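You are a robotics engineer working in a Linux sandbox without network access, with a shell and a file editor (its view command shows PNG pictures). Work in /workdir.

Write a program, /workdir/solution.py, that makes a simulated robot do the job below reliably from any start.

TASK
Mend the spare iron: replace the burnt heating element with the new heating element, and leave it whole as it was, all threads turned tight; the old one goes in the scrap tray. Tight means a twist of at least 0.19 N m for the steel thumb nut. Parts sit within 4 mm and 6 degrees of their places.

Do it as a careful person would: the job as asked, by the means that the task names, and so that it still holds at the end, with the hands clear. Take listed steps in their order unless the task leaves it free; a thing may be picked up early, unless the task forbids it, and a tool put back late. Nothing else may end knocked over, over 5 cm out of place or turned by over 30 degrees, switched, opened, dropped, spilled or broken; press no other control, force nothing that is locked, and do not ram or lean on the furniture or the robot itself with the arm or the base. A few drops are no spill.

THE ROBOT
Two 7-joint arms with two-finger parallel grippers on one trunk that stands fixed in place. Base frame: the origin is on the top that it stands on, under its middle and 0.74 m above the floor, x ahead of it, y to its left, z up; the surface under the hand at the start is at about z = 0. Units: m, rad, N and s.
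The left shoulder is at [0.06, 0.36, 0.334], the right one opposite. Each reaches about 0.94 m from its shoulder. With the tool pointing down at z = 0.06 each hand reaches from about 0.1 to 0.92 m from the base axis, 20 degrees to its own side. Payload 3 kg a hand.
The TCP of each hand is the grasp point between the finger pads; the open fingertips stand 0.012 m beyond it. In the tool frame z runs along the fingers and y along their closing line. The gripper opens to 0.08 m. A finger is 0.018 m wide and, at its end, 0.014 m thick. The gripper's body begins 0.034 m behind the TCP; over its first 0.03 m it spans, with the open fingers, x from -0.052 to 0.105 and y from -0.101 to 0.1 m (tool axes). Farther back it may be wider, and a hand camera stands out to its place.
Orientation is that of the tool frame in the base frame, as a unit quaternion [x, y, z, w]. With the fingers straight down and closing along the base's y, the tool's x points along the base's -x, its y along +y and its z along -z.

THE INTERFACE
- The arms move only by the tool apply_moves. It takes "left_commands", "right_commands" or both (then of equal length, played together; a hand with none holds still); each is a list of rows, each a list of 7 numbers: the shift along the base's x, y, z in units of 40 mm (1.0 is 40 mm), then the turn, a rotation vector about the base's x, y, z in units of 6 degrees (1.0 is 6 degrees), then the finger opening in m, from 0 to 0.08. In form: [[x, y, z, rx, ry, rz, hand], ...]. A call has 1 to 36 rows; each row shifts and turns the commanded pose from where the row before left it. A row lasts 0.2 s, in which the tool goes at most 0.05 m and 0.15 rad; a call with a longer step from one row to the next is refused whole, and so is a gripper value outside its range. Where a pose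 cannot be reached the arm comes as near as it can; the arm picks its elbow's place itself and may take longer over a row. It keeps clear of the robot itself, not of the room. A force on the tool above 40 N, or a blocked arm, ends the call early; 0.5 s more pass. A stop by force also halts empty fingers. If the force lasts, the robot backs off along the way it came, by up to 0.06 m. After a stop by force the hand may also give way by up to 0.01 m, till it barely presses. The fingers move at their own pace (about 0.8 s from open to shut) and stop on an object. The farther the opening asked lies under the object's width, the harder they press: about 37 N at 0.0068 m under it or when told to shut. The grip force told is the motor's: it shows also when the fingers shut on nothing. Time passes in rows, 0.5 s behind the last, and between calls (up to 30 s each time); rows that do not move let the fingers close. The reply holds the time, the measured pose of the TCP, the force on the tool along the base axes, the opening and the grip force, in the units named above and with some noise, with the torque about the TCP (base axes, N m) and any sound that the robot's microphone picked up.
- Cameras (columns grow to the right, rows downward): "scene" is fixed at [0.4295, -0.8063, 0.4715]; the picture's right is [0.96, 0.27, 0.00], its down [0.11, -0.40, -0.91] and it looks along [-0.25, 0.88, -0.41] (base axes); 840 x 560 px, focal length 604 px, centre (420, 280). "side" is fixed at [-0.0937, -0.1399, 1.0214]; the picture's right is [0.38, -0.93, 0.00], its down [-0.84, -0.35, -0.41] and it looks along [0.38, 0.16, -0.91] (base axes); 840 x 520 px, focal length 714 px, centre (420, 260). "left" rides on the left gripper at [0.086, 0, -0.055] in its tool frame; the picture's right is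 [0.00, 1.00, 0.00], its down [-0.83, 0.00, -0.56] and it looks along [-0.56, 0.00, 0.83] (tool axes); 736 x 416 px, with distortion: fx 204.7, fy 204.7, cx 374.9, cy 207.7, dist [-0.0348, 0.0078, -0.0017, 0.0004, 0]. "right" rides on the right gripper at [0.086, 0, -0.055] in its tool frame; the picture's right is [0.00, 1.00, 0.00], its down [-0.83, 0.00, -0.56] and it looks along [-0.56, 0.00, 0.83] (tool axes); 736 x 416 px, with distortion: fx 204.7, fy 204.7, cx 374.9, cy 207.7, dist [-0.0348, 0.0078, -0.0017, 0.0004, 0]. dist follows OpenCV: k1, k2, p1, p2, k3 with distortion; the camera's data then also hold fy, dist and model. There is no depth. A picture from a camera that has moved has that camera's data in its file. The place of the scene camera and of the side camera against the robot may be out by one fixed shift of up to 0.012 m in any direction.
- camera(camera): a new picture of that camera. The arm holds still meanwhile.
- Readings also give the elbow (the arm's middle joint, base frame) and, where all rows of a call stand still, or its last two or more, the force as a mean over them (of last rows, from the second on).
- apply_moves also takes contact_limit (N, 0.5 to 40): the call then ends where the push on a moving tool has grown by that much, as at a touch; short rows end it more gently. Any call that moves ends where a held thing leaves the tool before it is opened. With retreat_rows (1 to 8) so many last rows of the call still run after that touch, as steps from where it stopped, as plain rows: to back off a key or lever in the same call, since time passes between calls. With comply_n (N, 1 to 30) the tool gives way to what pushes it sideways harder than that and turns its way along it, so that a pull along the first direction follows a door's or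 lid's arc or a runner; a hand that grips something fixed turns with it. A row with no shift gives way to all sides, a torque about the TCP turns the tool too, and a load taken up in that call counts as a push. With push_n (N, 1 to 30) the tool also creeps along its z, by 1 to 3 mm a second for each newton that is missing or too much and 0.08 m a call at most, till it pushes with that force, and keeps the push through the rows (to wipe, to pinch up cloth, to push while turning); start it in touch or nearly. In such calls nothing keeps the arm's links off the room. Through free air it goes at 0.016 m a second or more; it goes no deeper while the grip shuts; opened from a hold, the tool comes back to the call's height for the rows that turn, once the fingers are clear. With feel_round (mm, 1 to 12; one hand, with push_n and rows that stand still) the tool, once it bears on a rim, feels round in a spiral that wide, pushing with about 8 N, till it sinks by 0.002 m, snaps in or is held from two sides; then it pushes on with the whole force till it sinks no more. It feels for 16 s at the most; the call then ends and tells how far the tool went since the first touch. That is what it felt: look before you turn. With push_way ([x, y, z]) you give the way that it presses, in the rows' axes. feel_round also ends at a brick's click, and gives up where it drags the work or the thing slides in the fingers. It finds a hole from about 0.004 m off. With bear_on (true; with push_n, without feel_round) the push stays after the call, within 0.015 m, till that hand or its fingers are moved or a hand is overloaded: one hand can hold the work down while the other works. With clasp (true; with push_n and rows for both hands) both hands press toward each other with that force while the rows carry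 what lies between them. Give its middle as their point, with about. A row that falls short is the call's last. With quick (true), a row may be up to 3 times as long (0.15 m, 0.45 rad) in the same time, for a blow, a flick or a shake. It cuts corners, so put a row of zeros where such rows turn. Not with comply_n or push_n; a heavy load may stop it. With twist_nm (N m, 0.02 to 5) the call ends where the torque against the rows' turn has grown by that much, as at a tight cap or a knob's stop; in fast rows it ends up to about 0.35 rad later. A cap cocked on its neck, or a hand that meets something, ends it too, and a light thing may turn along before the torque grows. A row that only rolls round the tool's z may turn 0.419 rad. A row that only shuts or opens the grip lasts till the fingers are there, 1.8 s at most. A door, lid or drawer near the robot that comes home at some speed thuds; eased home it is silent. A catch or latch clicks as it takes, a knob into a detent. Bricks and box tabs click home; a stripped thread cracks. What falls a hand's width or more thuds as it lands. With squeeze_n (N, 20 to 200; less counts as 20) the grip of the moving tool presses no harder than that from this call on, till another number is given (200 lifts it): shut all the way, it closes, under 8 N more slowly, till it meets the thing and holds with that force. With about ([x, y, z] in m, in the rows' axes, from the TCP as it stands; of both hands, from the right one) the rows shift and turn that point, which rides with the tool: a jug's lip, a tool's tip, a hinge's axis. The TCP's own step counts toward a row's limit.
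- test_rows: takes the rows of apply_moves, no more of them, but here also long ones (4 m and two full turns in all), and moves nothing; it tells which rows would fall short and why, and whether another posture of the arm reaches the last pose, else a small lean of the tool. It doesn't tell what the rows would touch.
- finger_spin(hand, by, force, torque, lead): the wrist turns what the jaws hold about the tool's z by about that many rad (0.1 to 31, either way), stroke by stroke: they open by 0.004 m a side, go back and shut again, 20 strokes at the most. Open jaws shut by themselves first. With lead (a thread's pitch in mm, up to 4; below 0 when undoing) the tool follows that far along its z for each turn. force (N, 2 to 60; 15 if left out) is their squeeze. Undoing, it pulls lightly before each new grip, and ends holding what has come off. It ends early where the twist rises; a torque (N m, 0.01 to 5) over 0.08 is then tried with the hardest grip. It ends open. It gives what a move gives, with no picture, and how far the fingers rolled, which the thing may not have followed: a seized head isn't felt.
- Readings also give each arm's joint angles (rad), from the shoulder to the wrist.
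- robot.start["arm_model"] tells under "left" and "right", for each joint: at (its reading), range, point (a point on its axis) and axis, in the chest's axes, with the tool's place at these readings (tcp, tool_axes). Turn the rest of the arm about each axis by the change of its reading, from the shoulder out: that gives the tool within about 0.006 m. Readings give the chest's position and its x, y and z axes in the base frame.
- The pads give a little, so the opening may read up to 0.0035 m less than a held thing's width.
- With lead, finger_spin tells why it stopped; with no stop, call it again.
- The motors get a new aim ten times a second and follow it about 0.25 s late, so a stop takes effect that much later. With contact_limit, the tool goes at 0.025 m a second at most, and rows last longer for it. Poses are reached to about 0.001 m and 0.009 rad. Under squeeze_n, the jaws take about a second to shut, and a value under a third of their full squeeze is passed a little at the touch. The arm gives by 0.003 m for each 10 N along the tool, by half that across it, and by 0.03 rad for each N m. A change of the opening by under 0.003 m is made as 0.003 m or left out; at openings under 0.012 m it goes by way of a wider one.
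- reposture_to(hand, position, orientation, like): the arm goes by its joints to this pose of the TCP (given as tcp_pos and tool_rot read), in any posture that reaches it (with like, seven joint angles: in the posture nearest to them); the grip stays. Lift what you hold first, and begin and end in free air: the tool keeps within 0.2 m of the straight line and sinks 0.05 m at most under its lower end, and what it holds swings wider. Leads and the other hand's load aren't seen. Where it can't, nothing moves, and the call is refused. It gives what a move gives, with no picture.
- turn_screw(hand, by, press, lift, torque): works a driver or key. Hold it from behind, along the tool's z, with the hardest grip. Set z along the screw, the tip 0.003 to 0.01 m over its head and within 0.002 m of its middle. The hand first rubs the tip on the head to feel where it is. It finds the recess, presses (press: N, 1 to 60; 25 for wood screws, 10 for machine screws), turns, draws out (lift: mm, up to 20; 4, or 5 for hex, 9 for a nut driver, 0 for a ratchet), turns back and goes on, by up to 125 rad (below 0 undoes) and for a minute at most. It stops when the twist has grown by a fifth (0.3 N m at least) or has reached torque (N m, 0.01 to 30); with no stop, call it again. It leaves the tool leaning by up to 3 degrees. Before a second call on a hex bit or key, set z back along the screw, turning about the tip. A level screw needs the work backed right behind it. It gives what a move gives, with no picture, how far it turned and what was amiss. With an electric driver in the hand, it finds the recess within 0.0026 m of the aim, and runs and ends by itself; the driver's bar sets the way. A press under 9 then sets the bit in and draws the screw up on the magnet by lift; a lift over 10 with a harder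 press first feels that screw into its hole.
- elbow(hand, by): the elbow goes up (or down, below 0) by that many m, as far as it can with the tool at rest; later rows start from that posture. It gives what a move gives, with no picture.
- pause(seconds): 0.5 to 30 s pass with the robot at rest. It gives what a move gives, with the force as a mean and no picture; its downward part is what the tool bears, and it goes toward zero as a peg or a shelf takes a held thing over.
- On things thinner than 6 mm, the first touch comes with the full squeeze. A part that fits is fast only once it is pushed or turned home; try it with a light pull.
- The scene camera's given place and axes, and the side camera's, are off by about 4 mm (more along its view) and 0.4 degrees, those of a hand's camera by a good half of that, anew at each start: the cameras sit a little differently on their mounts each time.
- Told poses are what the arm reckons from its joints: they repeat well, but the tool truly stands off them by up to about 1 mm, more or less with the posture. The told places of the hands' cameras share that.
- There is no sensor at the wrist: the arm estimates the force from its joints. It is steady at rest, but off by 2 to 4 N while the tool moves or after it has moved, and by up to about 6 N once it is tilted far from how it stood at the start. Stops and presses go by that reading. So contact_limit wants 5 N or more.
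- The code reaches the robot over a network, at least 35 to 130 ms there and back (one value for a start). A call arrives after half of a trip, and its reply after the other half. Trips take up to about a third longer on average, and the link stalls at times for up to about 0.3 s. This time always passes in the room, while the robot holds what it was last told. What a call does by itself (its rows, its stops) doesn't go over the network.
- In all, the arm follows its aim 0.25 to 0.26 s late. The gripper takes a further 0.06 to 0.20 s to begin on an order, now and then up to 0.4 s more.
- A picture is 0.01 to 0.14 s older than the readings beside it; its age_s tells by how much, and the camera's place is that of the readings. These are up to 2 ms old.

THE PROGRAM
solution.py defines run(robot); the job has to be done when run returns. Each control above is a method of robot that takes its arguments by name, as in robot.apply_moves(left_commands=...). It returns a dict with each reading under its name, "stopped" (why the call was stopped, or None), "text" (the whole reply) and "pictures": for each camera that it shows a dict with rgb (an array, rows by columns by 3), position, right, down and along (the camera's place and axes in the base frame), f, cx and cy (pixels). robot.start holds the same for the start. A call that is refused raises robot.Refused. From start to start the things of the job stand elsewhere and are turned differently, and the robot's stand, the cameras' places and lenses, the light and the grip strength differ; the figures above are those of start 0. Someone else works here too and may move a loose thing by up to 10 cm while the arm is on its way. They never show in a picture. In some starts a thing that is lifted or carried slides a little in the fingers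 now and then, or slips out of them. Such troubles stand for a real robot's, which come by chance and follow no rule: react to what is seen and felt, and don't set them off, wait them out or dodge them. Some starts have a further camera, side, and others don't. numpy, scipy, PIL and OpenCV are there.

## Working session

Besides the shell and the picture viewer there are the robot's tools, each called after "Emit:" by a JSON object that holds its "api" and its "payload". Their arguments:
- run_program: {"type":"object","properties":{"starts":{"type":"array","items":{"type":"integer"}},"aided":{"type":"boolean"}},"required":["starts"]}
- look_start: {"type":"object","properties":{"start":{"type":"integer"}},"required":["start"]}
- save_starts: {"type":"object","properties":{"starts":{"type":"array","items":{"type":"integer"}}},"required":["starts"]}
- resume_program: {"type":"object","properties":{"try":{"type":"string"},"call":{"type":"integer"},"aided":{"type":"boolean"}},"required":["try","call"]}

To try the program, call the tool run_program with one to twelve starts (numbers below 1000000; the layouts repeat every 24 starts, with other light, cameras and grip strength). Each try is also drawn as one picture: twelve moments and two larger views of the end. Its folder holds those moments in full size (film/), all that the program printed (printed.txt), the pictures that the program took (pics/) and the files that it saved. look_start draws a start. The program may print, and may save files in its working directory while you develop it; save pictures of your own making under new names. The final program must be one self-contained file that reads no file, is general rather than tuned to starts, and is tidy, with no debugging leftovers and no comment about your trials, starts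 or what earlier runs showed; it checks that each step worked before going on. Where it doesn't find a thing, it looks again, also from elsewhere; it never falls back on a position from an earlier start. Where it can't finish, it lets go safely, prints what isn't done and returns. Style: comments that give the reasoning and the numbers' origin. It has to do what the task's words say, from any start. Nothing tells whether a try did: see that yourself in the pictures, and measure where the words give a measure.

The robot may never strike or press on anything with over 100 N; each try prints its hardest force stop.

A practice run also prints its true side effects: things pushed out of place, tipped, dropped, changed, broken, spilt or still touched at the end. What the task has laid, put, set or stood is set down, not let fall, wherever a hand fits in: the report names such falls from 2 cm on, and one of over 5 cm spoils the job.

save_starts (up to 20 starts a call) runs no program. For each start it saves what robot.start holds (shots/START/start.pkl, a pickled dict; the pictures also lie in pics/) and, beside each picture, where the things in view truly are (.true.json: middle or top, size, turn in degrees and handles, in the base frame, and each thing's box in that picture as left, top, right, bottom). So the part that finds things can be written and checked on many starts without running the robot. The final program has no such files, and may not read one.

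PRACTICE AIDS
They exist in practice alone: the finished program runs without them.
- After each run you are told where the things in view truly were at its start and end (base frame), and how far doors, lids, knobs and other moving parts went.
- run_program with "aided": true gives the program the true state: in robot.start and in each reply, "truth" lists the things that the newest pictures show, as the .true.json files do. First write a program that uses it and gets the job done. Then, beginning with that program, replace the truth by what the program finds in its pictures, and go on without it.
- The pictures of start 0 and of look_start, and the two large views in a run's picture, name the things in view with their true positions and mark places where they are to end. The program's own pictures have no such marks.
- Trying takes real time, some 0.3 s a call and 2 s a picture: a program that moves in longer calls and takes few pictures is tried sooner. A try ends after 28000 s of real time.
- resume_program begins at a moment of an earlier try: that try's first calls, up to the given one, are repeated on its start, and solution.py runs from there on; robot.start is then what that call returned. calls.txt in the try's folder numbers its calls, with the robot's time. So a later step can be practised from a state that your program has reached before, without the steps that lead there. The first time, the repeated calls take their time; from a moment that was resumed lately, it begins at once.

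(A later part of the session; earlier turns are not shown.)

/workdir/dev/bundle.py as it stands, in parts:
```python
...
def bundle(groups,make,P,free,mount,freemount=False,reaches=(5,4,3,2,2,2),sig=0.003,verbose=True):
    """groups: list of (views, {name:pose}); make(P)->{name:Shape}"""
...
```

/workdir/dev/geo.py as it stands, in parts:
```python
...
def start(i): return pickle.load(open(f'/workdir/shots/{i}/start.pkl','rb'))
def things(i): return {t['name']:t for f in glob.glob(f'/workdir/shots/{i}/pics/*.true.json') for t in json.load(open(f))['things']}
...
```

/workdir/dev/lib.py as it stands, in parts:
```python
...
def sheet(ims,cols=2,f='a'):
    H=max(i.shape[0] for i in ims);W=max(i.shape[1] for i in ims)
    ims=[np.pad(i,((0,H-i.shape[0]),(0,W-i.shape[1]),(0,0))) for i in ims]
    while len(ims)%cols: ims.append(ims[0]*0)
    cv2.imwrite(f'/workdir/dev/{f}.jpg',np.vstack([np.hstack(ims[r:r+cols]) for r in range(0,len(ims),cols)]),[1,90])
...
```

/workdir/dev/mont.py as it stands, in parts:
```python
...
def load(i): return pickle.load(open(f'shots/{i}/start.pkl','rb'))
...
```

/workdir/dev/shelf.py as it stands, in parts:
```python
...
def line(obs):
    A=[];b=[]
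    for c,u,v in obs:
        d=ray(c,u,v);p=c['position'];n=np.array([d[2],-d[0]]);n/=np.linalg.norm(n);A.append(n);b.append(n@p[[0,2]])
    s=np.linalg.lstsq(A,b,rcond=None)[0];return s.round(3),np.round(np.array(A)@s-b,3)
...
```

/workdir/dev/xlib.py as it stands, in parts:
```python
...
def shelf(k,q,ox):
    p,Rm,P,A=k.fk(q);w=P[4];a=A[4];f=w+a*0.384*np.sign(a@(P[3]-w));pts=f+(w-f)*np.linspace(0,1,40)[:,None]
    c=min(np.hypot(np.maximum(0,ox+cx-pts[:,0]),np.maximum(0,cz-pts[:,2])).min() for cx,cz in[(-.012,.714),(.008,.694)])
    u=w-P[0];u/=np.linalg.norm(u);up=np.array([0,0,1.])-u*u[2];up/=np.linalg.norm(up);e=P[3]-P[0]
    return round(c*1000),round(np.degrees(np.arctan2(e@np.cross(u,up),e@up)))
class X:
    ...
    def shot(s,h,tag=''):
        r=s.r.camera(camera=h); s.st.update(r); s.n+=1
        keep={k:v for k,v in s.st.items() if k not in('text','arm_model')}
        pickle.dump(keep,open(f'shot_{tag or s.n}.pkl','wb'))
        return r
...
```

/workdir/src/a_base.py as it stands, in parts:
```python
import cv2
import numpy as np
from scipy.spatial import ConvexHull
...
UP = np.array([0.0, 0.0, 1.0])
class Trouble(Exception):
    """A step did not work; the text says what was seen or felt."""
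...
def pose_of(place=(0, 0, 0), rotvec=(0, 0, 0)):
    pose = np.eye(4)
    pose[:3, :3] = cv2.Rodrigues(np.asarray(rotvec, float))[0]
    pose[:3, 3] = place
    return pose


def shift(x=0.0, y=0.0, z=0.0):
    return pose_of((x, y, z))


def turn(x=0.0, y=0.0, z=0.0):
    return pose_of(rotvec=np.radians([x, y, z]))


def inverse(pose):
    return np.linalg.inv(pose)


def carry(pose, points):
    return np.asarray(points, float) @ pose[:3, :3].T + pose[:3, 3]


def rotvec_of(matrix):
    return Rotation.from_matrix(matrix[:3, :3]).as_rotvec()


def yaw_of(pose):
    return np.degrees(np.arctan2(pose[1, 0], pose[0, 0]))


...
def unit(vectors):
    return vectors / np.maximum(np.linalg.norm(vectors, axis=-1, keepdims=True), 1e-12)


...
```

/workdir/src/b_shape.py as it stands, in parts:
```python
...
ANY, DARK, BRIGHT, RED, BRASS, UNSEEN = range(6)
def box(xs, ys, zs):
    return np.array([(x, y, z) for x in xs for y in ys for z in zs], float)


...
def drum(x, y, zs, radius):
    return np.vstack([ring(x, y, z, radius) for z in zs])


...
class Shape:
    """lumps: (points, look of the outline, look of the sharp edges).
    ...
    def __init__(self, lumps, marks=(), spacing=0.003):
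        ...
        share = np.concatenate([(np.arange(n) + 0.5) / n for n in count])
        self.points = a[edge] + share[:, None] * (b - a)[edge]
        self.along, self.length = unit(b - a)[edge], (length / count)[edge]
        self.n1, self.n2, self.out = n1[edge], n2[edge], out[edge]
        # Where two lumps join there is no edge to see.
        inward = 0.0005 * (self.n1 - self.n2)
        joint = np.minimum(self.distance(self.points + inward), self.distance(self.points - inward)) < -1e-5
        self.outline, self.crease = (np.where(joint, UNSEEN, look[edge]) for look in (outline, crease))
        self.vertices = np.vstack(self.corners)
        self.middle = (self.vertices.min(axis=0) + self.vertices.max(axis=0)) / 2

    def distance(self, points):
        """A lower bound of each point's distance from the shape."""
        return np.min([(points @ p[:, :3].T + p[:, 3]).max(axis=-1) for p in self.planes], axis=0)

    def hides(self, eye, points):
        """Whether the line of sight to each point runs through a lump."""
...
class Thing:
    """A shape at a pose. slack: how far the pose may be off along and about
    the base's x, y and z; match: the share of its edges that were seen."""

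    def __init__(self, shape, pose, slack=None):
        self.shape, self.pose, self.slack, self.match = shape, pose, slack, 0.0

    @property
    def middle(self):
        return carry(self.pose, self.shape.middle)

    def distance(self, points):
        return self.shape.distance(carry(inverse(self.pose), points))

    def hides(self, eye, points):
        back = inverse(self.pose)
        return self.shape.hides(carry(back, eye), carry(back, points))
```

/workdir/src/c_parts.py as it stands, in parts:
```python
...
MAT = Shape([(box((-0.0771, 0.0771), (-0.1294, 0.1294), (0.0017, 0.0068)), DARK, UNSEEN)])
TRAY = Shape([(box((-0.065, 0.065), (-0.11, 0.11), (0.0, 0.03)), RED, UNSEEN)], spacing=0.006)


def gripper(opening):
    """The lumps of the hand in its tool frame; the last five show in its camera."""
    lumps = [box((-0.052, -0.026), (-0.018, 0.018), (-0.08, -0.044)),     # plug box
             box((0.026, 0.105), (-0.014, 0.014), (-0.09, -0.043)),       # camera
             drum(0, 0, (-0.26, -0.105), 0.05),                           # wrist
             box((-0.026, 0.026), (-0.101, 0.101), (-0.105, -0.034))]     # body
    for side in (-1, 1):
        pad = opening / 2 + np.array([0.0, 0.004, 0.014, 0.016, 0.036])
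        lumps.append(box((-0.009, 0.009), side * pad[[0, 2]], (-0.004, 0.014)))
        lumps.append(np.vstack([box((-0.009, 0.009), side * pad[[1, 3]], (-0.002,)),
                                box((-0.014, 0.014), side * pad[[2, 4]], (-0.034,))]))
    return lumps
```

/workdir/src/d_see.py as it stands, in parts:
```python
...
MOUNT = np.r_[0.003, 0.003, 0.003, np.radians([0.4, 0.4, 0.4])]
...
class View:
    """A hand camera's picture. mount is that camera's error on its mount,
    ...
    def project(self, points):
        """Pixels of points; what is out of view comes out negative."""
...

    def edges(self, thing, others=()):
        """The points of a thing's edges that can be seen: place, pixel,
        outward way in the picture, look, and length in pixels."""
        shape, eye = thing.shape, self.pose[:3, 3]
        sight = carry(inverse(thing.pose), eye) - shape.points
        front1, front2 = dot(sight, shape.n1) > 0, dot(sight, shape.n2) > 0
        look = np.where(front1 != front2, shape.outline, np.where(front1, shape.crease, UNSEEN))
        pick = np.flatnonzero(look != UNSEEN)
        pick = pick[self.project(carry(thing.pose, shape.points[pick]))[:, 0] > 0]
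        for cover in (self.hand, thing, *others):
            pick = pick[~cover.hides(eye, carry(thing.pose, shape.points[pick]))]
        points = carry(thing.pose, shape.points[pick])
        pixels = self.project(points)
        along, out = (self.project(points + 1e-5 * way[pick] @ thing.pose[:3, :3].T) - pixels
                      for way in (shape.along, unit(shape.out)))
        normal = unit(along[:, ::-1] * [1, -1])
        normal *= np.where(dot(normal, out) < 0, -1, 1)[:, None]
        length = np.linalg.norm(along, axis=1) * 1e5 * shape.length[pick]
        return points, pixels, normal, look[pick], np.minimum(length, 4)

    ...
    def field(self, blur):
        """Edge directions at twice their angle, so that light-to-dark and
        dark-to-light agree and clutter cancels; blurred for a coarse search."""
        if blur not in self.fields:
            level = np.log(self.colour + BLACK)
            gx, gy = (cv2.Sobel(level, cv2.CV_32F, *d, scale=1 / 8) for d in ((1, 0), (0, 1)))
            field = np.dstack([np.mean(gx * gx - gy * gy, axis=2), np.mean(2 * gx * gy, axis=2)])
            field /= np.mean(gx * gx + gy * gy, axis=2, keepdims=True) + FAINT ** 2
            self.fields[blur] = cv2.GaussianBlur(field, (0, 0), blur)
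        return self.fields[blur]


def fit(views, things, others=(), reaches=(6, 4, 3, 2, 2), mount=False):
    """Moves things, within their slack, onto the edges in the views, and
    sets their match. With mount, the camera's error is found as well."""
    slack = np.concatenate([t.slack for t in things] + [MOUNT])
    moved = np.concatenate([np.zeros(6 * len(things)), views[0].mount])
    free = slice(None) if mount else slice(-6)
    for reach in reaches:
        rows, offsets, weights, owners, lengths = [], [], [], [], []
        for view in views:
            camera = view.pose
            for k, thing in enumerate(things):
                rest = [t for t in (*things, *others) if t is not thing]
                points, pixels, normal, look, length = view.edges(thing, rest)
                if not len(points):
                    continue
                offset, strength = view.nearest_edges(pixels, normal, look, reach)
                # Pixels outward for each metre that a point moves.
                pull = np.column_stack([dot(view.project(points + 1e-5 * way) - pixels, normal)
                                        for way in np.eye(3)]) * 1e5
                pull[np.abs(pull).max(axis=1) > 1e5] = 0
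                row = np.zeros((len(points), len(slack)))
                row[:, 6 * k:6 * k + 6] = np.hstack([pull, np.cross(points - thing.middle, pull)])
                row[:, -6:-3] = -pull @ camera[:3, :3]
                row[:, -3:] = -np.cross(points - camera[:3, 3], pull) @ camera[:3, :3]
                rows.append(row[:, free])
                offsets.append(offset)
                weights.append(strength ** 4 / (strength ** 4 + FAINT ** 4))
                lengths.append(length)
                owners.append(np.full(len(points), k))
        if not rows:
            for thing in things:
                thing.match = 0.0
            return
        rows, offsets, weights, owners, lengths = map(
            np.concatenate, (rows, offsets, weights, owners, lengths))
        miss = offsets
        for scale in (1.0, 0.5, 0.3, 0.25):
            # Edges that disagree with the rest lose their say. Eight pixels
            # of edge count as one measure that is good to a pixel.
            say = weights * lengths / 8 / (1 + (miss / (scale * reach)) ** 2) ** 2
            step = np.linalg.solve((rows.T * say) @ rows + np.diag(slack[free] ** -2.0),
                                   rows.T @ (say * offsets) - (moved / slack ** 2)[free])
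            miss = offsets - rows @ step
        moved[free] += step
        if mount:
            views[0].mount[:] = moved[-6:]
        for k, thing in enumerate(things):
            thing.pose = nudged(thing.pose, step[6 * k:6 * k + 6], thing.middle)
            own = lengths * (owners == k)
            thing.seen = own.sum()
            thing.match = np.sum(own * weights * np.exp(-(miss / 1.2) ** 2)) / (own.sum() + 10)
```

View /workdir/dev/a.jpg

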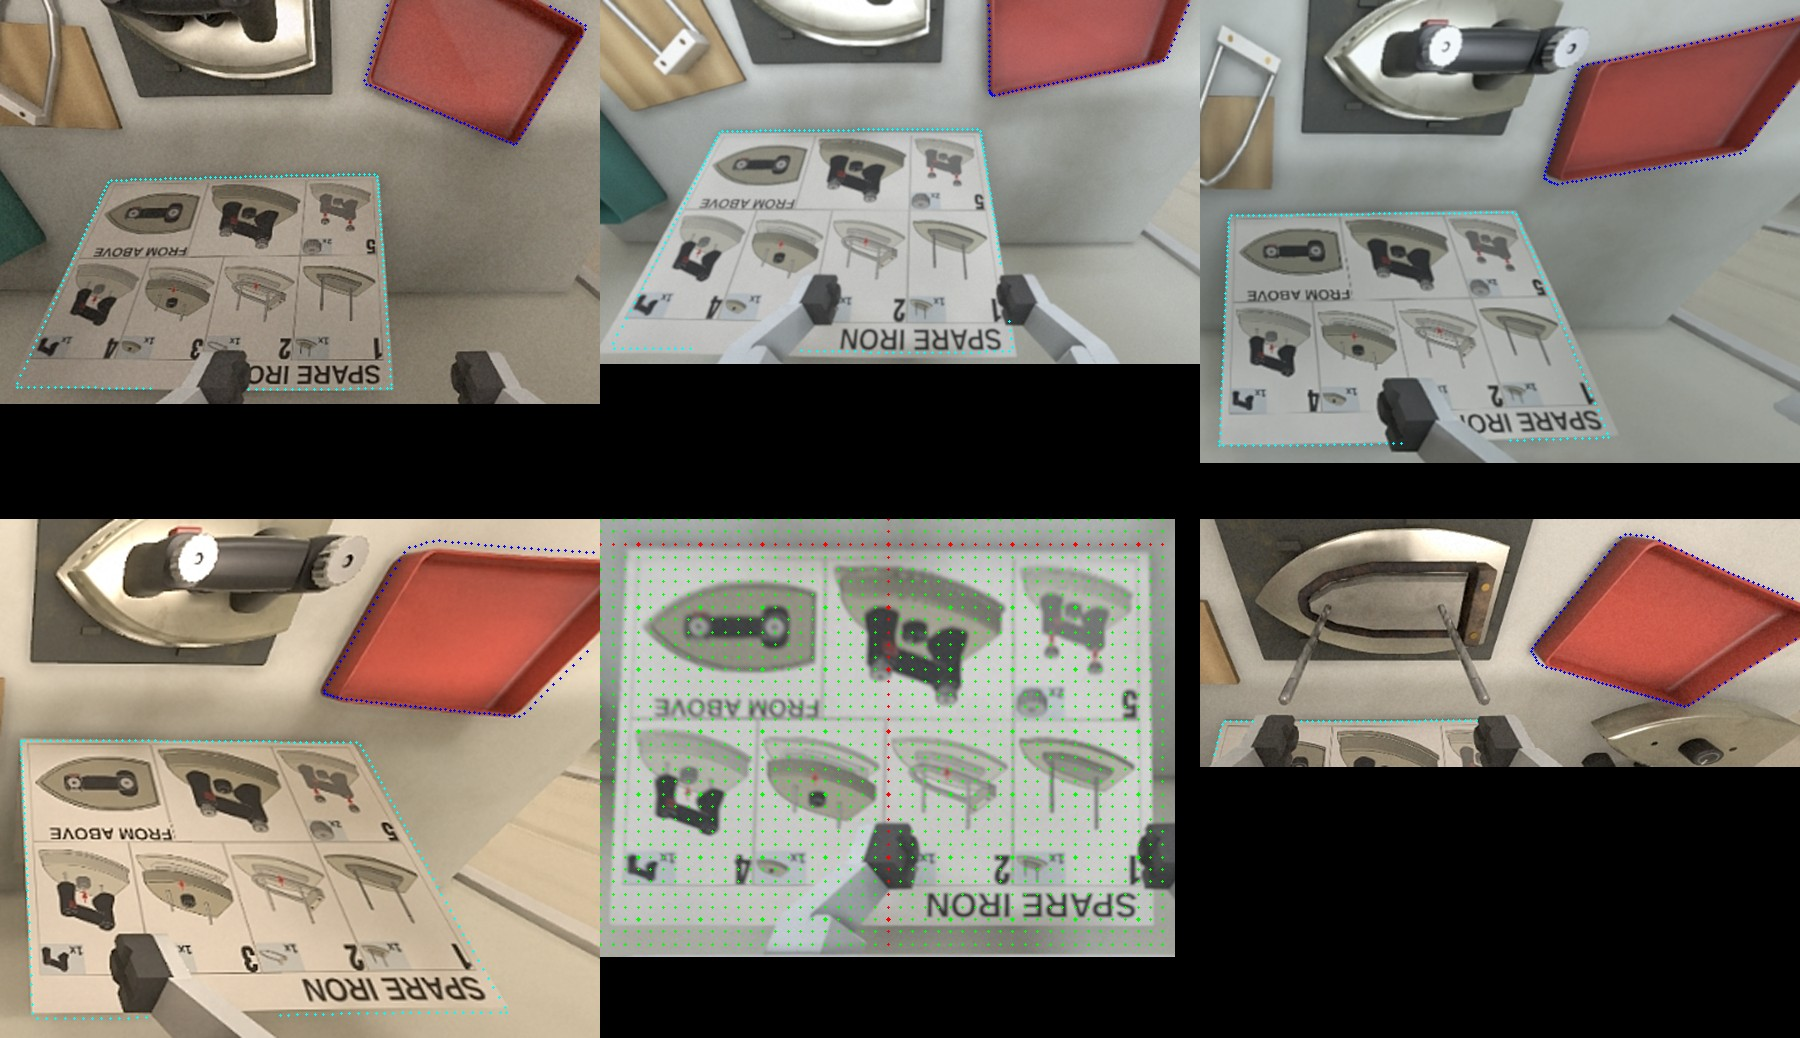

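```bash
cd /workdir
python3 - <<'E'
s=open('src/c_parts.py').read()
s=s.replace('''TRAY = Shape([(box((-0.065, 0.065), (-0.11, 0.11), (0.0, 0.03)), RED, UNSEEN)], spacing=0.006)
''','''TRAY = Shape([(np.vstack([box((-0.063, 0.063), (-0.107, 0.107), (0.0,)),
                          box((-0.065, 0.065), (-0.11, 0.11), (0.029,))]), RED, UNSEEN)], spacing=0.006)
# An A3 sheet that leans back at 59 degrees, and the prop behind it.
LEAFLET = Shape([(np.array([(x, y, z) for y in (-0.21, 0.21) for x, z in corners]), look, UNSEEN)
                 for corners, look in ((((-0.0965, 0.005), (0.061, 0.262), (0.063, 0.261)), BRIGHT),
                                       (((-0.09, 0.0), (0.061, 0.25), (0.0965, 0.0)), UNSEEN))], spacing=0.008)
''')
s=s.replace("lumps = [box((-0.052, -0.026), (-0.018, 0.018), (-0.08, -0.044)),     # plug box","lumps = [box((-0.052, -0.026), (-0.018, 0.018), (-0.08, -0.044)),     # plug box")
s+='''def solid(*lumps):
    """A shape that is only kept clear of, not looked for."""
    return Shape([(lump, UNSEEN, UNSEEN) for lump in lumps], spacing=0.01)


'''
open('src/c_parts.py','w').write(s)
s=open('src/b_shape.py').read()
s=s.replace('''        self.vertices = np.vstack(self.corners)
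        self.middle = (self.vertices.min(axis=0) + self.vertices.max(axis=0)) / 2
''','''        self.vertices = np.vstack(self.corners)
        self.middle = (self.vertices.min(axis=0) + self.vertices.max(axis=0)) / 2
        self.radius = np.linalg.norm(self.vertices - self.middle, axis=1).max()
        # For clearance: the corners and edges, thinned to a point a centimetre.
        probes = np.vstack([self.vertices, self.points])
        self.probes = probes[np.unique(np.round(probes / 0.01), axis=0, return_index=True)[1]]
''')
s=s.replace('''    """A shape at a pose. slack: how far the pose may be off along and about
    the base's x, y and z; match: the share of its edges that were seen."""

    def __init__(self, shape, pose, slack=None):
        self.shape, self.pose, self.slack, self.match = shape, pose, slack, 0.0
''','''    """A shape at a pose. slack: how far the pose may be off along and about
    x, y and z. After a fit, seen is the length in pixels of its edges that
    were in view, and match the share of them that the pictures bear out."""

    def __init__(self, shape, pose, slack=None, pivot=None):
        self.shape, self.pose, self.slack, self.pivot = shape, pose, slack, pivot
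        self.seen = self.match = 0.0
''')
open('src/b_shape.py','w').write(s)
s=open('src/d_see.py').read()
s=s.replace('''    slack = np.concatenate([t.slack for t in things] + [MOUNT])
''','''    slack = np.concatenate([t.slack for t in things] + [MOUNT])
    pivots = [t.middle if t.pivot is None else t.pivot for t in things]
''').replace("points - thing.middle, pull","points - pivots[k], pull").replace("step[6 * k:6 * k + 6], thing.middle)","step[6 * k:6 * k + 6], pivots[k])")
s=s.replace('''            for thing in things:
                thing.match = 0.0
''','''            for thing in things:
                thing.seen = thing.match = 0.0
''')
s=s.replace('''    def edges(self, thing, others=()):
        """The points of a thing's edges that can be seen: place, pixel,
        outward way in the picture, look, and length in pixels."""
        shape, eye = thing.shape, self.pose[:3, 3]
        sight = carry(inverse(thing.pose), eye) - shape.points
        front1, front2 = dot(sight, shape.n1) > 0, dot(sight, shape.n2) > 0
        look = np.where(front1 != front2, shape.outline, np.where(front1, shape.crease, UNSEEN))
        pick''','''    def looks(self, thing):
        """What each point of a thing's edges looks like from here."""
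        shape = thing.shape
        sight = carry(inverse(thing.pose), self.pose[:3, 3]) - shape.points
        front1, front2 = dot(sight, shape.n1) > 0, dot(sight, shape.n2) > 0
        return np.where(front1 != front2, shape.outline, np.where(front1, shape.crease, UNSEEN))

    def edges(self, thing, others=()):
        """The points of a thing's edges that can be seen: place, pixel,
        outward way in the picture, look, and length in pixels."""
        shape, eye, look = thing.shape, self.pose[:3, 3], self.looks(thing)
        pick''')
s=s.replace('''            self.fields[blur] = cv2.GaussianBlur(field, (0, 0), blur)
        return self.fields[blur]
''','''            self.fields[blur] = cv2.GaussianBlur(field, (0, 0), blur)
        return self.fields[blur]

    def agreement(self, thing, offsets, blur):
        """How well a thing's edges lie along those of the picture, for each
        of many shifts. Seventy points tell enough, and keep it quick."""
        shape = thing.shape
        pick = np.flatnonzero(self.looks(thing) != UNSEEN)
        pick = pick[~thing.hides(self.pose[:3, 3], carry(thing.pose, shape.points[pick]))]
        if not len(pick):
            return np.zeros(len(offsets))
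        run = np.cumsum(shape.length[pick])
        pick = pick[np.searchsorted(run, (np.arange(70) + 0.5) / 70 * run[-1])]
        points = carry(thing.pose, shape.points[pick]) + offsets[:, None]
        pixels = self.project(points)
        x, y = np.moveaxis(self.project(points + 1e-4 * shape.along[pick] @ thing.pose[:3, :3].T) - pixels, -1, 0)
        field = cv2.remap(self.field(blur), pixels.astype(np.float32), None, cv2.INTER_NEAREST)
        return np.mean((field[..., 0] * (y * y - x * x) - field[..., 1] * 2 * x * y) / (x * x + y * y + 1e-12), axis=1)
''')
s+='''def patch(span, step, first=(1, 0, 0), second=(0, 1, 0)):
    """Shifts on a grid, out to span, in the plane of two directions."""
    steps = np.arange(-int(span / step), int(span / step) + 1) * step
    a, b = (v.ravel() for v in np.meshgrid(steps, steps))
    near = np.hypot(a, b) <= span + 1e-9
    return np.outer(a[near], first) + np.outer(b[near], second)


def search(views, guesses, offsets, others=(), blur=2.5, tries=6):
    """The best fit among the guesses (things), each tried at all the shifts.
    The first guess is always fitted as it stands: most often nothing moved."""
    scores = np.array([sum(view.agreement(guess, offsets, blur) for view in views) for guess in guesses])
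    found, places = [], []
    best = [(guesses[g], offsets[o]) for g, o in zip(*np.unravel_index(np.argsort(-scores, axis=None)[:400], scores.shape))]
    for guess, offset in [(guesses[0], np.zeros(3))] + best:
        thing = Thing(guess.shape, pose_of(offset) @ guess.pose, guess.slack, guess.pivot)
        place = carry(thing.pose, thing.shape.probes)
        if all(np.linalg.norm(place - other, axis=1).max() > 0.12 * thing.shape.radius + 0.002 for other in places):
            fit(views, [thing], others)
            found.append(thing)
            places.append(place)
            if len(found) > tries:
                break
    # A fit that is half out of view matches more easily, so it counts for less.
    return max(found, key=lambda thing: thing.match * thing.seen ** 0.3)


'''
open('src/d_see.py','w').write(s)
E
cat > src/e_arm.py <<'E'
# ---------------------------------------------------------------------------
# The arms.
# ---------------------------------------------------------------------------

DOWN = turn(y=180)           # fingers down, closing along y, camera toward the robot
# A wall shelf overhangs the bench, out of all the hand cameras' sight. These
# are its two lower front corners (x, z) with the robot standing at its nearest.
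SHELF = ((0.223, 0.714), (0.243, 0.694))
HEADROOM = 0.075             # the forearm's radius of 0.055, and 0.02 to spare
FOREARM = 0.384              # from the wrist to the forearm's top, along joint 5


def between(start, end, other_way=False, stride=0.03):
    """Poses along a straight line, a row apart. The roll about the tool's z
    is split off, since a joint limit may call for the long way round."""
    change = inverse(start) @ end
    x, y, z, w = Rotation.from_matrix(change[:3, :3]).as_quat(canonical=True)
    roll = 2 * np.arctan2(z, w)
    lean = rotvec_of(change @ pose_of(rotvec=-roll * UP))
    if other_way:
        roll -= np.copysign(2 * np.pi, roll)
    way = end[:3, 3] - start[:3, 3]
    count = int(max(np.linalg.norm(way) / stride, (abs(roll) + np.linalg.norm(lean)) / 0.14)) + 1
    return [pose_of(k * way) @ start @ pose_of(rotvec=k * lean) @ pose_of(rotvec=k * roll * UP)
            for k in np.arange(1, count + 1) / count]


def pose_gap(start, end):
    """The shift and the turn, in the base's axes, from one pose to another."""
    return np.r_[end[:3, 3] - start[:3, 3], rotvec_of(end[:3, :3] @ start[:3, :3].T)]


class Chain:
    """An arm's joints, to foresee what a move will do to its posture."""

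    def __init__(self, model, chest):
        self.at = np.array(model["at"])
        self.low, self.high = np.array(model["range"]).T
        self.points, self.axes = np.array(model["point"]) + chest, unit(np.array(model["axis"]))
        self.skew = np.cross(np.eye(3), self.axes[:, None])
        self.tool = pose_of(np.add(model["tcp"], chest), rotvec_of(np.array(model["tool_axes"]).T))

    def place(self, angles):
        """The tool's pose, and each joint's point and axis."""
        change = (angles - self.at)[:, None, None]
        turns = np.tile(np.eye(4), (7, 1, 1))
        turns[:, :3, :3] += np.sin(change) * self.skew + (1 - np.cos(change)) * self.skew @ self.skew
        turns[:, :3, 3] = self.points - dot(turns[:, :3, :3], self.points[:, None])
        for k in range(1, 7):
            turns[k] = turns[k - 1] @ turns[k]
        points = dot(turns[:, :3, :3], self.points[:, None]) + turns[:, :3, 3]
        return turns[6] @ self.tool, points, dot(turns[:, :3, :3], self.axes[:, None])

    def jacobian(self, angles):
        tool, points, axes = self.place(angles)
        return tool, np.hstack([np.cross(axes, tool[:3, 3] - points), axes]).T

    def reach(self, angles, pose, spare=0.03):
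        """The nearest joint angles for a pose, as the robot finds them, or None."""
        for _ in range(12):
            tool, jacobian = self.jacobian(angles)
            gap = pose_gap(tool, pose)
            if np.abs(gap).max() < 0.001:
                return angles
            for _ in range(2):
                step = jacobian.T @ np.linalg.solve(jacobian @ jacobian.T + 1e-4 * np.eye(6), gap)
                stuck = (angles + step < self.low + spare) | (angles + step > self.high - spare)
                if not stuck.any():
                    break
                jacobian[:, stuck] = 0
            angles = angles + step.clip(-0.3, 0.3)
        return None

    def lowered(self, angles, drop):
        """The posture with the elbow swung down and the tool at rest."""
        tool, points, _ = self.place(angles)
        goal = points[3, 2] - drop
        for _ in range(40):
            if self.place(angles)[1][3, 2] <= goal:
                break
            swing = 0.05 * np.linalg.svd(self.jacobian(angles)[1])[2][-1]
            swung = self.reach(min(angles + swing, angles - swing, key=lambda a: self.place(a)[1][3, 2]), tool)
            if swung is None:
                break
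            angles = swung
        return angles

    def headroom(self, angles):
        """The distance of the forearm's axis from the shelf."""
        _, points, axes = self.place(angles)
        back = axes[4] * np.sign(axes[4] @ (points[3] - points[4]))
        forearm = points[4] + np.linspace(0, FOREARM, 30)[:, None] * back
        return min(np.hypot((x - forearm[:, 0]).clip(0), (z - forearm[:, 2]).clip(0)).min() for x, z in SHELF)

    def follow(self, angles, path):
        """How far the elbow must go down for a path to pass under the shelf,
        and the joint angles at its end; None if the arm can't follow it."""
        least = min(HEADROOM, self.headroom(angles) - 0.003)
        for drop in (0.0, 0.03, 0.06, 0.1):
            posture = self.lowered(angles, drop)
            for pose in path:
                posture = self.reach(posture, pose)
                if posture is None:
                    return None
                if self.headroom(posture) < least:
                    break
            else:
                return drop, posture
        return None


E
cat > dev/t6.py <<'E'
from lib import *
exec(open('/workdir/src/e_arm.py').read())
import time,re
s=start(0);ch={h:Chain(s['arm_model'][h],np.array(s['chest position'])) for h in('left','right')}
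c=ch['left']
# compare with logged joint angles between shots
for run,tags in[('012','k0 kg kup klow kpark e0 e1 e2 e3 e4'),('010','hpark2 c0 c1 c2 c3 c4')]:
    R=[shot(run,t)['rep'] for t in tags.split()]
    P=lambda r:pose_of(r['left_tcp_pos'],Rotation.from_quat(r['left_tool_rot']).as_rotvec())
    for a,b,t in zip(R,R[1:],tags.split()[1:]):
        q=np.array(a['left_joint angles']);t0=time.time()
        for p in between(P(a),P(b)):
            if q is not None:q=c.reach(q,p)
        print(t,None if q is None else np.round(q-b['left_joint angles'],2),round(c.headroom(np.array(b['left_joint angles'])),3),round(time.time()-t0,3))
for i in range(24):
    s=start(i);o=[]
    for h,goal in(('left',(0.27,-0.02,0.26)),('right',(0.24,-0.62,0.30))):
        c=Chain(s['arm_model'][h],np.array(s['chest position']));q=np.array(s[h+'_joint angles']);T=c.place(q)[0]
        v=shift(-.08,0,0)@T;v[2,3]=.26 if h=='left' else .28
        r=c.follow(q,between(T,v)+between(v,pose_of(goal)@DOWN))
        o.append((round(c.headroom(q),3),r and (r[0],round(c.headroom(r[1]),3))))
    print(i,o)
E
cd dev; python3 t6.py
```

```text
kg [-0.01  0.01  0.01  0.   -0.01 -0.01  0.01] 0.312 0.002
kup [ 0.01  0.02 -0.    0.   -0.02 -0.02  0.02] 0.267 0.002
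klow [-0.23 -0.04  0.25 -0.    0.12  0.01 -0.08] 0.039 0.006
kpark [ 0.03  0.   -0.03  0.   -0.01 -0.    0.01] 0.039 0.001
e0 [ 0.    0.11  0.    0.01 -0.1  -0.08  0.06] 0.297 0.007
e1 [-0.01 -0.    0.01 -0.    0.    0.   -0.  ] 0.222 0.004
e2 [-0.01 -0.    0.02  0.    0.01 -0.   -0.01] 0.136 0.003
e3 [-0.05 -0.03  0.06 -0.01  0.07  0.03 -0.05] 0.184 0.004
e4 [ 0.02  0.05 -0.02  0.   -0.04 -0.04  0.02] 0.302 0.004
c0 [-0.01 -0.21 -0.02 -0.01  0.13  0.18 -0.06] 0.323 0.006
c1 [-0.   -0.01 -0.   -0.    0.01  0.01 -0.01] 0.284 0.003
c2 [ 0. -0.  0. -0.  0.  0. -0.] 0.194 0.003
c3 [-0.01  0.02  0.01  0.   -0.02 -0.02  0.01] 0.298 0.003
c4 [ 0.02 -0.07 -0.02 -0.    0.05  0.06 -0.02] 0.306 0.003
0 [(np.float64(0.064), (0.0, np.float64(0.14))), (np.float64(0.064), (0.0, np.float64(0.203)))]
1 [(np.float64(0.063), (0.0, np.float64(0.134))), (np.float64(0.113), (0.0, np.float64(0.198)))]
2 [(np.float64(0.028), (0.0, np.float64(0.146))), (np.float64(0.051), (0.0, np.float64(0.2)))]
3 [(np.float64(0.062), (0.0, np.float64(0.14))), (np.float64(0.065), (0.0, np.float64(0.2)))]
4 [(np.float64(0.059), (0.0, np.float64(0.153))), (np.float64(0.073), (0.0, np.float64(0.168)))]
5 [(np.float64(0.024), (0.0, np.float64(0.14))), (np.float64(0.012), (0.0, np.float64(0.199)))]
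6 [(np.float64(0.01), (0.0, np.float64(0.147))), (np.float64(0.066), (0.0, np.float64(0.206)))]
7 [(np.float64(0.048), (0.0, np.float64(0.179))), (np.float64(0.157), (0.0, np.float64(0.208)))]
8 [(np.float64(0.062), (0.0, np.float64(0.137))), (np.float64(0.052), (0.0, np.float64(0.194)))]
9 [(np.float64(0.047), (0.0, np.float64(0.139))), (np.float64(0.078), (0.0, np.float64(0.199)))]
10 [(np.float64(0.061), (0.0, np.float64(0.132))), (np.float64(0.058), (0.0, np.float64(0.201)))]
11 [(np.float64(0.047), (0.0, np.float64(0.158))), (np.float64(0.057), (0.0, np.float64(0.204)))]
12 [(np.float64(0.045), (0.0, np.float64(0.14))), (np.float64(0.066), (0.0, np.float64(0.203)))]
13 [(np.float64(0.059), (0.0, np.float64(0.14))), (np.float64(0.088), (0.0, np.float64(0.202)))]
14 [(np.float64(0.044), (0.0, np.float64(0.144))), (np.float64(0.079), (0.0, np.float64(0.152)))]
15 [(np.float64(0.054), (0.0, np.float64(0.124))), (np.float64(0.072), (0.0, np.float64(0.204)))]
16 [(np.float64(0.024), (0.0, np.float64(0.142))), (np.float64(0.014), (0.0, np.float64(0.198)))]
17 [(np.float64(0.047), (0.0, np.float64(0.115))), (np.float64(0.071), (0.0, np.float64(0.2)))]
18 [(np.float64(0.045), (0.0, np.float64(0.152))), (np.float64(0.049), (0.0, np.float64(0.205)))]
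19 [(np.float64(0.05), (0.0, np.float64(0.175))), (np.float64(0.068), (0.0, np.float64(0.203)))]
20 [(np.float64(0.038), (0.0, np.float64(0.136))), (np.float64(0.083), (0.0, np.float64(0.2)))]
21 [(np.float64(0.063), (0.0, np.float64(0.146))), (np.float64(0.063), (0.0, np.float64(0.207)))]
22 [(np.float64(0.025), (0.0, np.float64(0.143))), (np.float64(0.066), (0.0, np.float64(0.149)))]
23 [(np.float64(0.052), (0.0, np.float64(0.143))), (np.float64(0.036), (0.0, np.float64(0.198)))]
```

```bash
cd /workdir; python3 - <<'E'
s=open('src/e_arm.py').read()
s=s.replace('''        self.low, self.high = np.array(model["range"]).T
''','''        self.low, self.high = np.array(model["range"]).T
        self.low[3] = 0.6     # straighter than this, the arm can't tell or give force along itself
''')
s=s.replace("def follow(self, angles, path):","def follow(self, angles, path, spare):").replace("posture = self.reach(posture, pose)\n","posture = self.reach(posture, pose, spare)\n").replace("spare=0.03","spare=0.02")
s+='''@functools.lru_cache(maxsize=None)
def hand_shape(millimetres, in_view=False):
    return solid(*gripper(millimetres / 1000)[3 if in_view else 0:])


class Slipped(Trouble):
    """The part is not in the fingers, or not as it should be."""


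class Arm:
    """One arm with its camera. readings are shared: each reply tells of both."""

    def __init__(self, robot, side, readings):
        self.robot, self.side, self.readings = robot, side, readings
        self.chain = Chain(robot.start["arm_model"][side], np.array(robot.start["chest position"]))
        self.mount, self.calibrated = np.zeros(6), False
        self.opening = self.read("gripper_width")
        self.load = None      # the held part, as a thing in the tool frame
        self.width = 0.0      # how far that part keeps the fingers apart

    def read(self, name):
        return self.readings[f"{self.side}_{name}"]

    @property
    def pose(self):
        return pose_of(self.read("tcp_pos"), Rotation.from_quat(self.read("tool_rot")).as_rotvec())

    @property
    def angles(self):
        return np.array(self.read("joint angles"))

    def hand(self, pose, opening=None, in_view=False):
        opening = self.read("gripper_width") if opening is None else opening
        return Thing(hand_shape(round(1000 * opening), in_view), pose)

    def call(self, control, **arguments):
        reply = getattr(self.robot, control)(**arguments)
        self.readings.update(reply)
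        return reply["stopped"]

    def view(self, picture=None):
        picture = picture or self.robot.camera(camera=self.side)["pictures"][self.side]
        return View(picture, self.mount, self.hand(self.pose, in_view=True))

    def play(self, path, rest=2, **options):
        """Runs through the poses and lets the arm settle; tells why it stopped."""
        units = np.repeat([0.04, np.radians(6)], 3)
        steps = [pose_gap(a, b) / units for a, b in zip([self.pose] + path, path)] + [np.zeros(6)] * rest
        rows = [step.tolist() + [self.opening] for step in steps]
        stopped = self.call("apply_moves", **{f"{self.side}_commands": rows}, **options)
        if self.load and self.read("gripper_width") < self.width - 0.006:
            self.load = None
            raise Slipped("it left the fingers")
        return stopped

    def follow(self, path):
        """A move through free air. It goes in pieces, since the elbow drifts
        from what was foreseen and may have to be swung down on the way."""
        while path:
            piece, path = path[:14], path[14:]
            drop, _ = self.chain.follow(self.angles, piece, 0.0) or (0.0, None)
            if drop:
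                self.call("elbow", hand=self.side, by=-drop)
            stopped = self.play(piece, rest=0 if path else 2)
            if stopped:
                raise Trouble(f"the {self.side} arm was stopped: {stopped}")

    def move(self, goal, stride=0.03):
        """A short straight move that has to arrive."""
        self.follow(between(self.pose, goal, stride=stride))
        if np.linalg.norm(pose_gap(self.pose, goal)[:3]) > 0.004:
            raise Trouble(f"the {self.side} hand did not get to {goal[:3, 3].round(3)}")

    def feel(self, goal, limit=6):
        """A slow straight move that ends at a touch; tells whether it did.
        The force estimate is off by up to 4 N in motion, hence the limit."""
        return bool(self.play(between(self.pose, goal, stride=0.005), contact_limit=limit))

    def jaws(self, opening):
        self.opening = opening
        self.play([], rest=4, squeeze_n=200)


'''
open('src/e_arm.py','w').write(s)
s=open('src/a_base.py').read()
s=s.replace("import cv2\n","import functools\n\nimport cv2\n")
open('src/a_base.py','w').write(s)
E
cat > src/f_bench.py <<'E'
# ---------------------------------------------------------------------------
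# The bench: what stands where, and ways for the hand between those things.
# ---------------------------------------------------------------------------

# The workplace round the repair mat, in the base's axes: the bench's ends,
# the wall behind it, and the laundry tub and cloth dish at its right end.
BENCH_X, BENCH_Y = (-0.39, 0.41), (-0.6, 0.6)
ROOM = solid(box((0.41, 0.5), (-0.8, 0.8), (0.0, 0.5)),
             box((0.01, 0.3), (-0.595, -0.395), (0.0, 0.085)),
             box((0.03, 0.28), (-0.58, -0.41), (0.0, 0.145)),
             box((-0.15, 0.02), (-0.62, -0.42), (0.0, 0.06)))
# The feet of the robot's two arms and of its camera mast, in the base frame.
FEET = solid(drum(0.06, 0.36, (0.0, 0.4), 0.105), drum(0.06, -0.36, (0.0, 0.4), 0.105),
             box((-0.08, 0.085), (-0.05, 0.05), (0.0, 0.1)), drum(0, 0, (0.0, 0.5), 0.03))


def clearance(thing, obstacles, enough=0.04):
    """How near a thing comes to any of the obstacles, up to enough."""
    probes = carry(thing.pose, thing.shape.probes)
    for other in obstacles:
        if np.linalg.norm(other.middle - thing.middle) < other.shape.radius + thing.shape.radius + enough:
            enough = min(enough, other.distance(probes).min())
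            if other.shape.radius < 0.2:     # a stud can pass between the probes of the hand
                enough = min(enough, thing.distance(carry(other.pose, other.shape.probes)).min())
    return enough


def at_height(pose, z):
    return shift(z=z - pose[2, 3]) @ pose


def route(arm, start, angles, goal, obstacles, opening=None, load=None, spare=0.02):
    """A path from start to goal: up, across and down, round a corner if need
    be. Gives the path and the joint angles at its end, or None."""

    def room(pose):
        moving = [arm.hand(pose, opening)] + ([Thing(load.shape, pose @ load.pose)] if load else [])
        return min(clearance(thing, obstacles, 0.015) for thing in moving)

    least = min(room(start), room(goal), 0.015) - 0.002
    a, b = start[:3, 3], goal[:3, 3]
    side = unit(np.cross(UP, b - a))
    detours = (0.0, 0.07, -0.07, 0.14, -0.14) if np.linalg.norm((b - a)[:2]) > 0.1 else (0.0,)
    reachable = False
    for other_way in (False, True):
        for height in sorted({max(a[2], b[2], z) for z in (0.0, 0.14, 0.21, 0.26)}):
            first, last = at_height(start, height), at_height(goal, height)
            across = between(first, last, other_way, stride=0.025)
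            share = np.arange(1, len(across) + 1) / len(across)
            for detour in detours:
                path = [pose_of(side * detour * np.sin(np.pi * k)) @ pose for k, pose in zip(share, across)]
                path = (between(start, first) if height > a[2] else []) + path
                path += between(last, goal) if height > b[2] else []
                if all(room(pose) > least for pose in path):
                    followed = arm.chain.follow(angles, path, spare)
                    if followed:
                        return path, followed[1]
    return None


def parking_places(parts, obstacles, origin):
    """A place and a grip for each part on the free left end of the bench. The
    biggest chooses first; its hand then counts as an obstacle for the rest."""
    spots = np.array([(x, y, 0) for x in np.arange(0.0, 0.4, 0.015) for y in np.arange(0.15, 0.6, 0.015)]) + origin
    # With the tool down, the left arm works well this far from its shoulder.
    spots = spots[np.abs(np.linalg.norm(spots[:, :2] - (0.06, 0.36), axis=1) - 0.525) < 0.2]
    taken, places = [], {}
    for part in parts:
        best = (-1.0, None)
        hand = hand_shape(round(1000 * part.opening))
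        for yaw in part.parking_yaws:
            pose = turn(z=yaw) @ part.upright
            points = carry(pose, part.shape.probes[::2]) + spots[:, None]
            room = np.min([other.distance(points).min(axis=1) for other in obstacles + taken], axis=0)
            # The bench's edge gets more room: what falls there is lost.
            room = np.minimum(room, origin[1] + BENCH_Y[1] - points[..., 1].max(axis=1) - 0.02)
            good = np.argsort(-room)[:120]
            points = carry(pose @ part.grips[0], hand.probes[::3]) + spots[good, None]
            room = np.minimum(room[good], np.min([other.distance(points).min(axis=1) for other in obstacles], axis=0))
            worth = room.clip(None, 0.028) - 0.02 * np.linalg.norm(spots[good] - origin, axis=1)
            if worth.max() > best[0]:
                best = (worth.max(), pose_of(spots[good[worth.argmax()]]) @ pose, room[worth.argmax()])
        if best[2] < 0.005:
            raise Trouble(f"there is no room to lay the {part.name} aside")
        places[part.name] = best[1]
        taken += [Thing(solid(part.shape.probes), best[1]), Thing(hand, best[1] @ part.grips[0])]
    return places


class Part(Thing):
    """A part of the iron. seat: its pose in the iron; grips: tool poses in its
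    own frame, best first; width: its size between the fingers."""

    def __init__(self, name, shape, grips, width, opening, seat=np.eye(4), parking_yaws=(0,)):
        super().__init__(shape, None, FLAT)
        self.name, self.grips, self.width, self.opening = name, grips, width, opening
        self.seat, self.parking_yaws = seat, parking_yaws
        self.foot = shape.vertices[:, 2].min()
        # The pose that stands it on the bench with its middle over the origin.
        self.upright = shift(0, -shape.middle[1], -self.foot)


def make_parts():
    # The fingers reach 14 mm beyond the TCP, so each grip takes the top 12 to
    # 24 mm of the part and stays clear of what lies under it.
    nuts = [Part(f"{end} nut", NUT, [shift(z=0.141) @ turn(z=yaw) @ DOWN for yaw in (0, -90, 90, 180, -45, 45)],
                 0.0245, 0.045, shift(y=y), range(-180, 180, 45)) for end, y in zip(("rear", "front"), STUDS)]
    handle = Part("handle", HANDLE, [shift(0, 0.009, 0.114) @ turn(z=yaw) @ DOWN for yaw in (-90, 90)],
                  0.030, 0.055, parking_yaws=range(-90, 121, 30))
    # The studs stand higher than the hand's body and camera while it holds the
    # knob. Turned 35 degrees off their line, it lets both pass beside it.
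    cover = Part("cover", COVER, [shift(0, 0.009, 0.068) @ turn(z=yaw) @ DOWN for yaw in (-55, -125, 55, 125)],
                 0.031, 0.05, parking_yaws=range(-120, 91, 15))
    # The block lies only 30 mm behind the rear stud. Taken near one end, with
    # the hand leaning out that way, it lets the stud pass beside the body.
    grips = [shift(side * 0.02, 0.0876, 0.046) @ turn(y=side * lean) @ turn(z=90 - 90 * side * way) @ DOWN
             for way in (1, -1) for lean in (22, 32) for side in (1, -1)]
    elements = [Part(name, ELEMENT, grips, 0.0146, 0.03) for name in ("burnt element", "new element")]
    return nuts, handle, cover, *elements


E
sed -i '/    reachable = False/d' src/f_bench.py
sed -i "s/\[a-d\]_/[a-f]_/" dev/lib.py
cat > dev/t7.py <<'E'
from lib import *
import time
nuts,handle,cover,old,new=make_parts()
T=lambda t:pose_of((*t['centre'][:2],0))@turn(z=t['yaw']+90)
ims=[]
for i in range(24):
    th=things(i);o=np.array([*th['iron cover']['centre'][:2],0])-[0,.003,0]
    obs=[Thing(ROOM,pose_of(o)),Thing(FEET,np.eye(4)),Thing(TRAY,T(th['scrap tray'])),Thing(LEAFLET,T(th['spare iron leaflet'])),Thing(MAT,pose_of(o))]
    t=time.time();pl=parking_places([cover,handle]+nuts[::-1],obs,o)
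    P=[Thing(p.shape,pl[p.name]) for p in [cover,handle]+nuts]
    print(i,round(time.time()-t,1),[round(1000*clearance(p,obs+[q for q in P if q is not p])) for p in P],[round(yaw_of(p.pose)) for p in P])
    im=np.full((300,230,3),255,np.uint8)
    for t in obs+P:
        for c in t.shape.corners:
            q=((carry(t.pose,c)-o)[:,:2]*[1,-1]+[.1,.62])*440
            cv2.polylines(im,[cv2.convexHull(q.astype(np.int32))],True,(0,0,0) if t in obs else (0,0,255))
    cv2.line(im,(0,9),(230,9),(255,0,0));ims.append(im)
sheet(ims,8)
E
cd dev; python3 t7.py
```

```text
0 4.0 [29, 40, 30, 30] [-45, -90, -180, 0]
1 4.1 [25, 25, 38, 31] [-30, -90, 0, -90]
2 6.1 [30, 29, 30, 29] [-45, -90, 0, -135]
3 4.9 [27, 27, 29, 27] [-60, 90, -180, -45]
4 4.5 [28, 28, 40, 30] [-45, 90, -135, 0]
5 5.6 [28, 34, 34, 28] [-45, -90, -135, -180]
6 5.1 [30, 23, 40, 40] [-60, -60, -135, -90]
7 4.6 [29, 29, 32, 40] [-30, 90, -180, -90]
8 4.4 [29, 29, 30, 29] [-45, -30, 0, -180]
9 4.2 [30, 34, 30, 36] [-60, 0, 0, -180]
10 4.8 [30, 37, 40, 33] [-45, -90, -180, -135]
11 4.7 [27, 35, 40, 27] [-60, 30, -180, -45]
12 4.4 [27, 27, 40, 40] [-45, -90, -90, -180]
13 4.2 [24, 28, 30, 27] [-45, -60, 0, 0]
14 4.8 [29, 27, 29, 38] [0, -60, -135, 0]
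15 5.2 [28, 23, 29, 30] [-45, -30, -180, 0]
16 5.6 [29, 39, 30, 29] [-30, -90, -180, -135]
17 5.2 [26, 28, 27, 29] [-60, 60, -45, -90]
18 5.8 [30, 40, 40, 33] [-60, -90, -135, -180]
19 4.3 [24, 29, 31, 40] [-30, 90, -135, 0]
20 5.1 [28, 33, 28, 33] [-45, -90, 0, -135]
21 4.2 [28, 29, 28, 32] [-30, -60, -180, 0]
22 4.9 [28, 28, 32, 28] [-30, 60, -180, -135]
23 4.9 [32, 28, 33, 28] [-60, -90, 0, -180]
```

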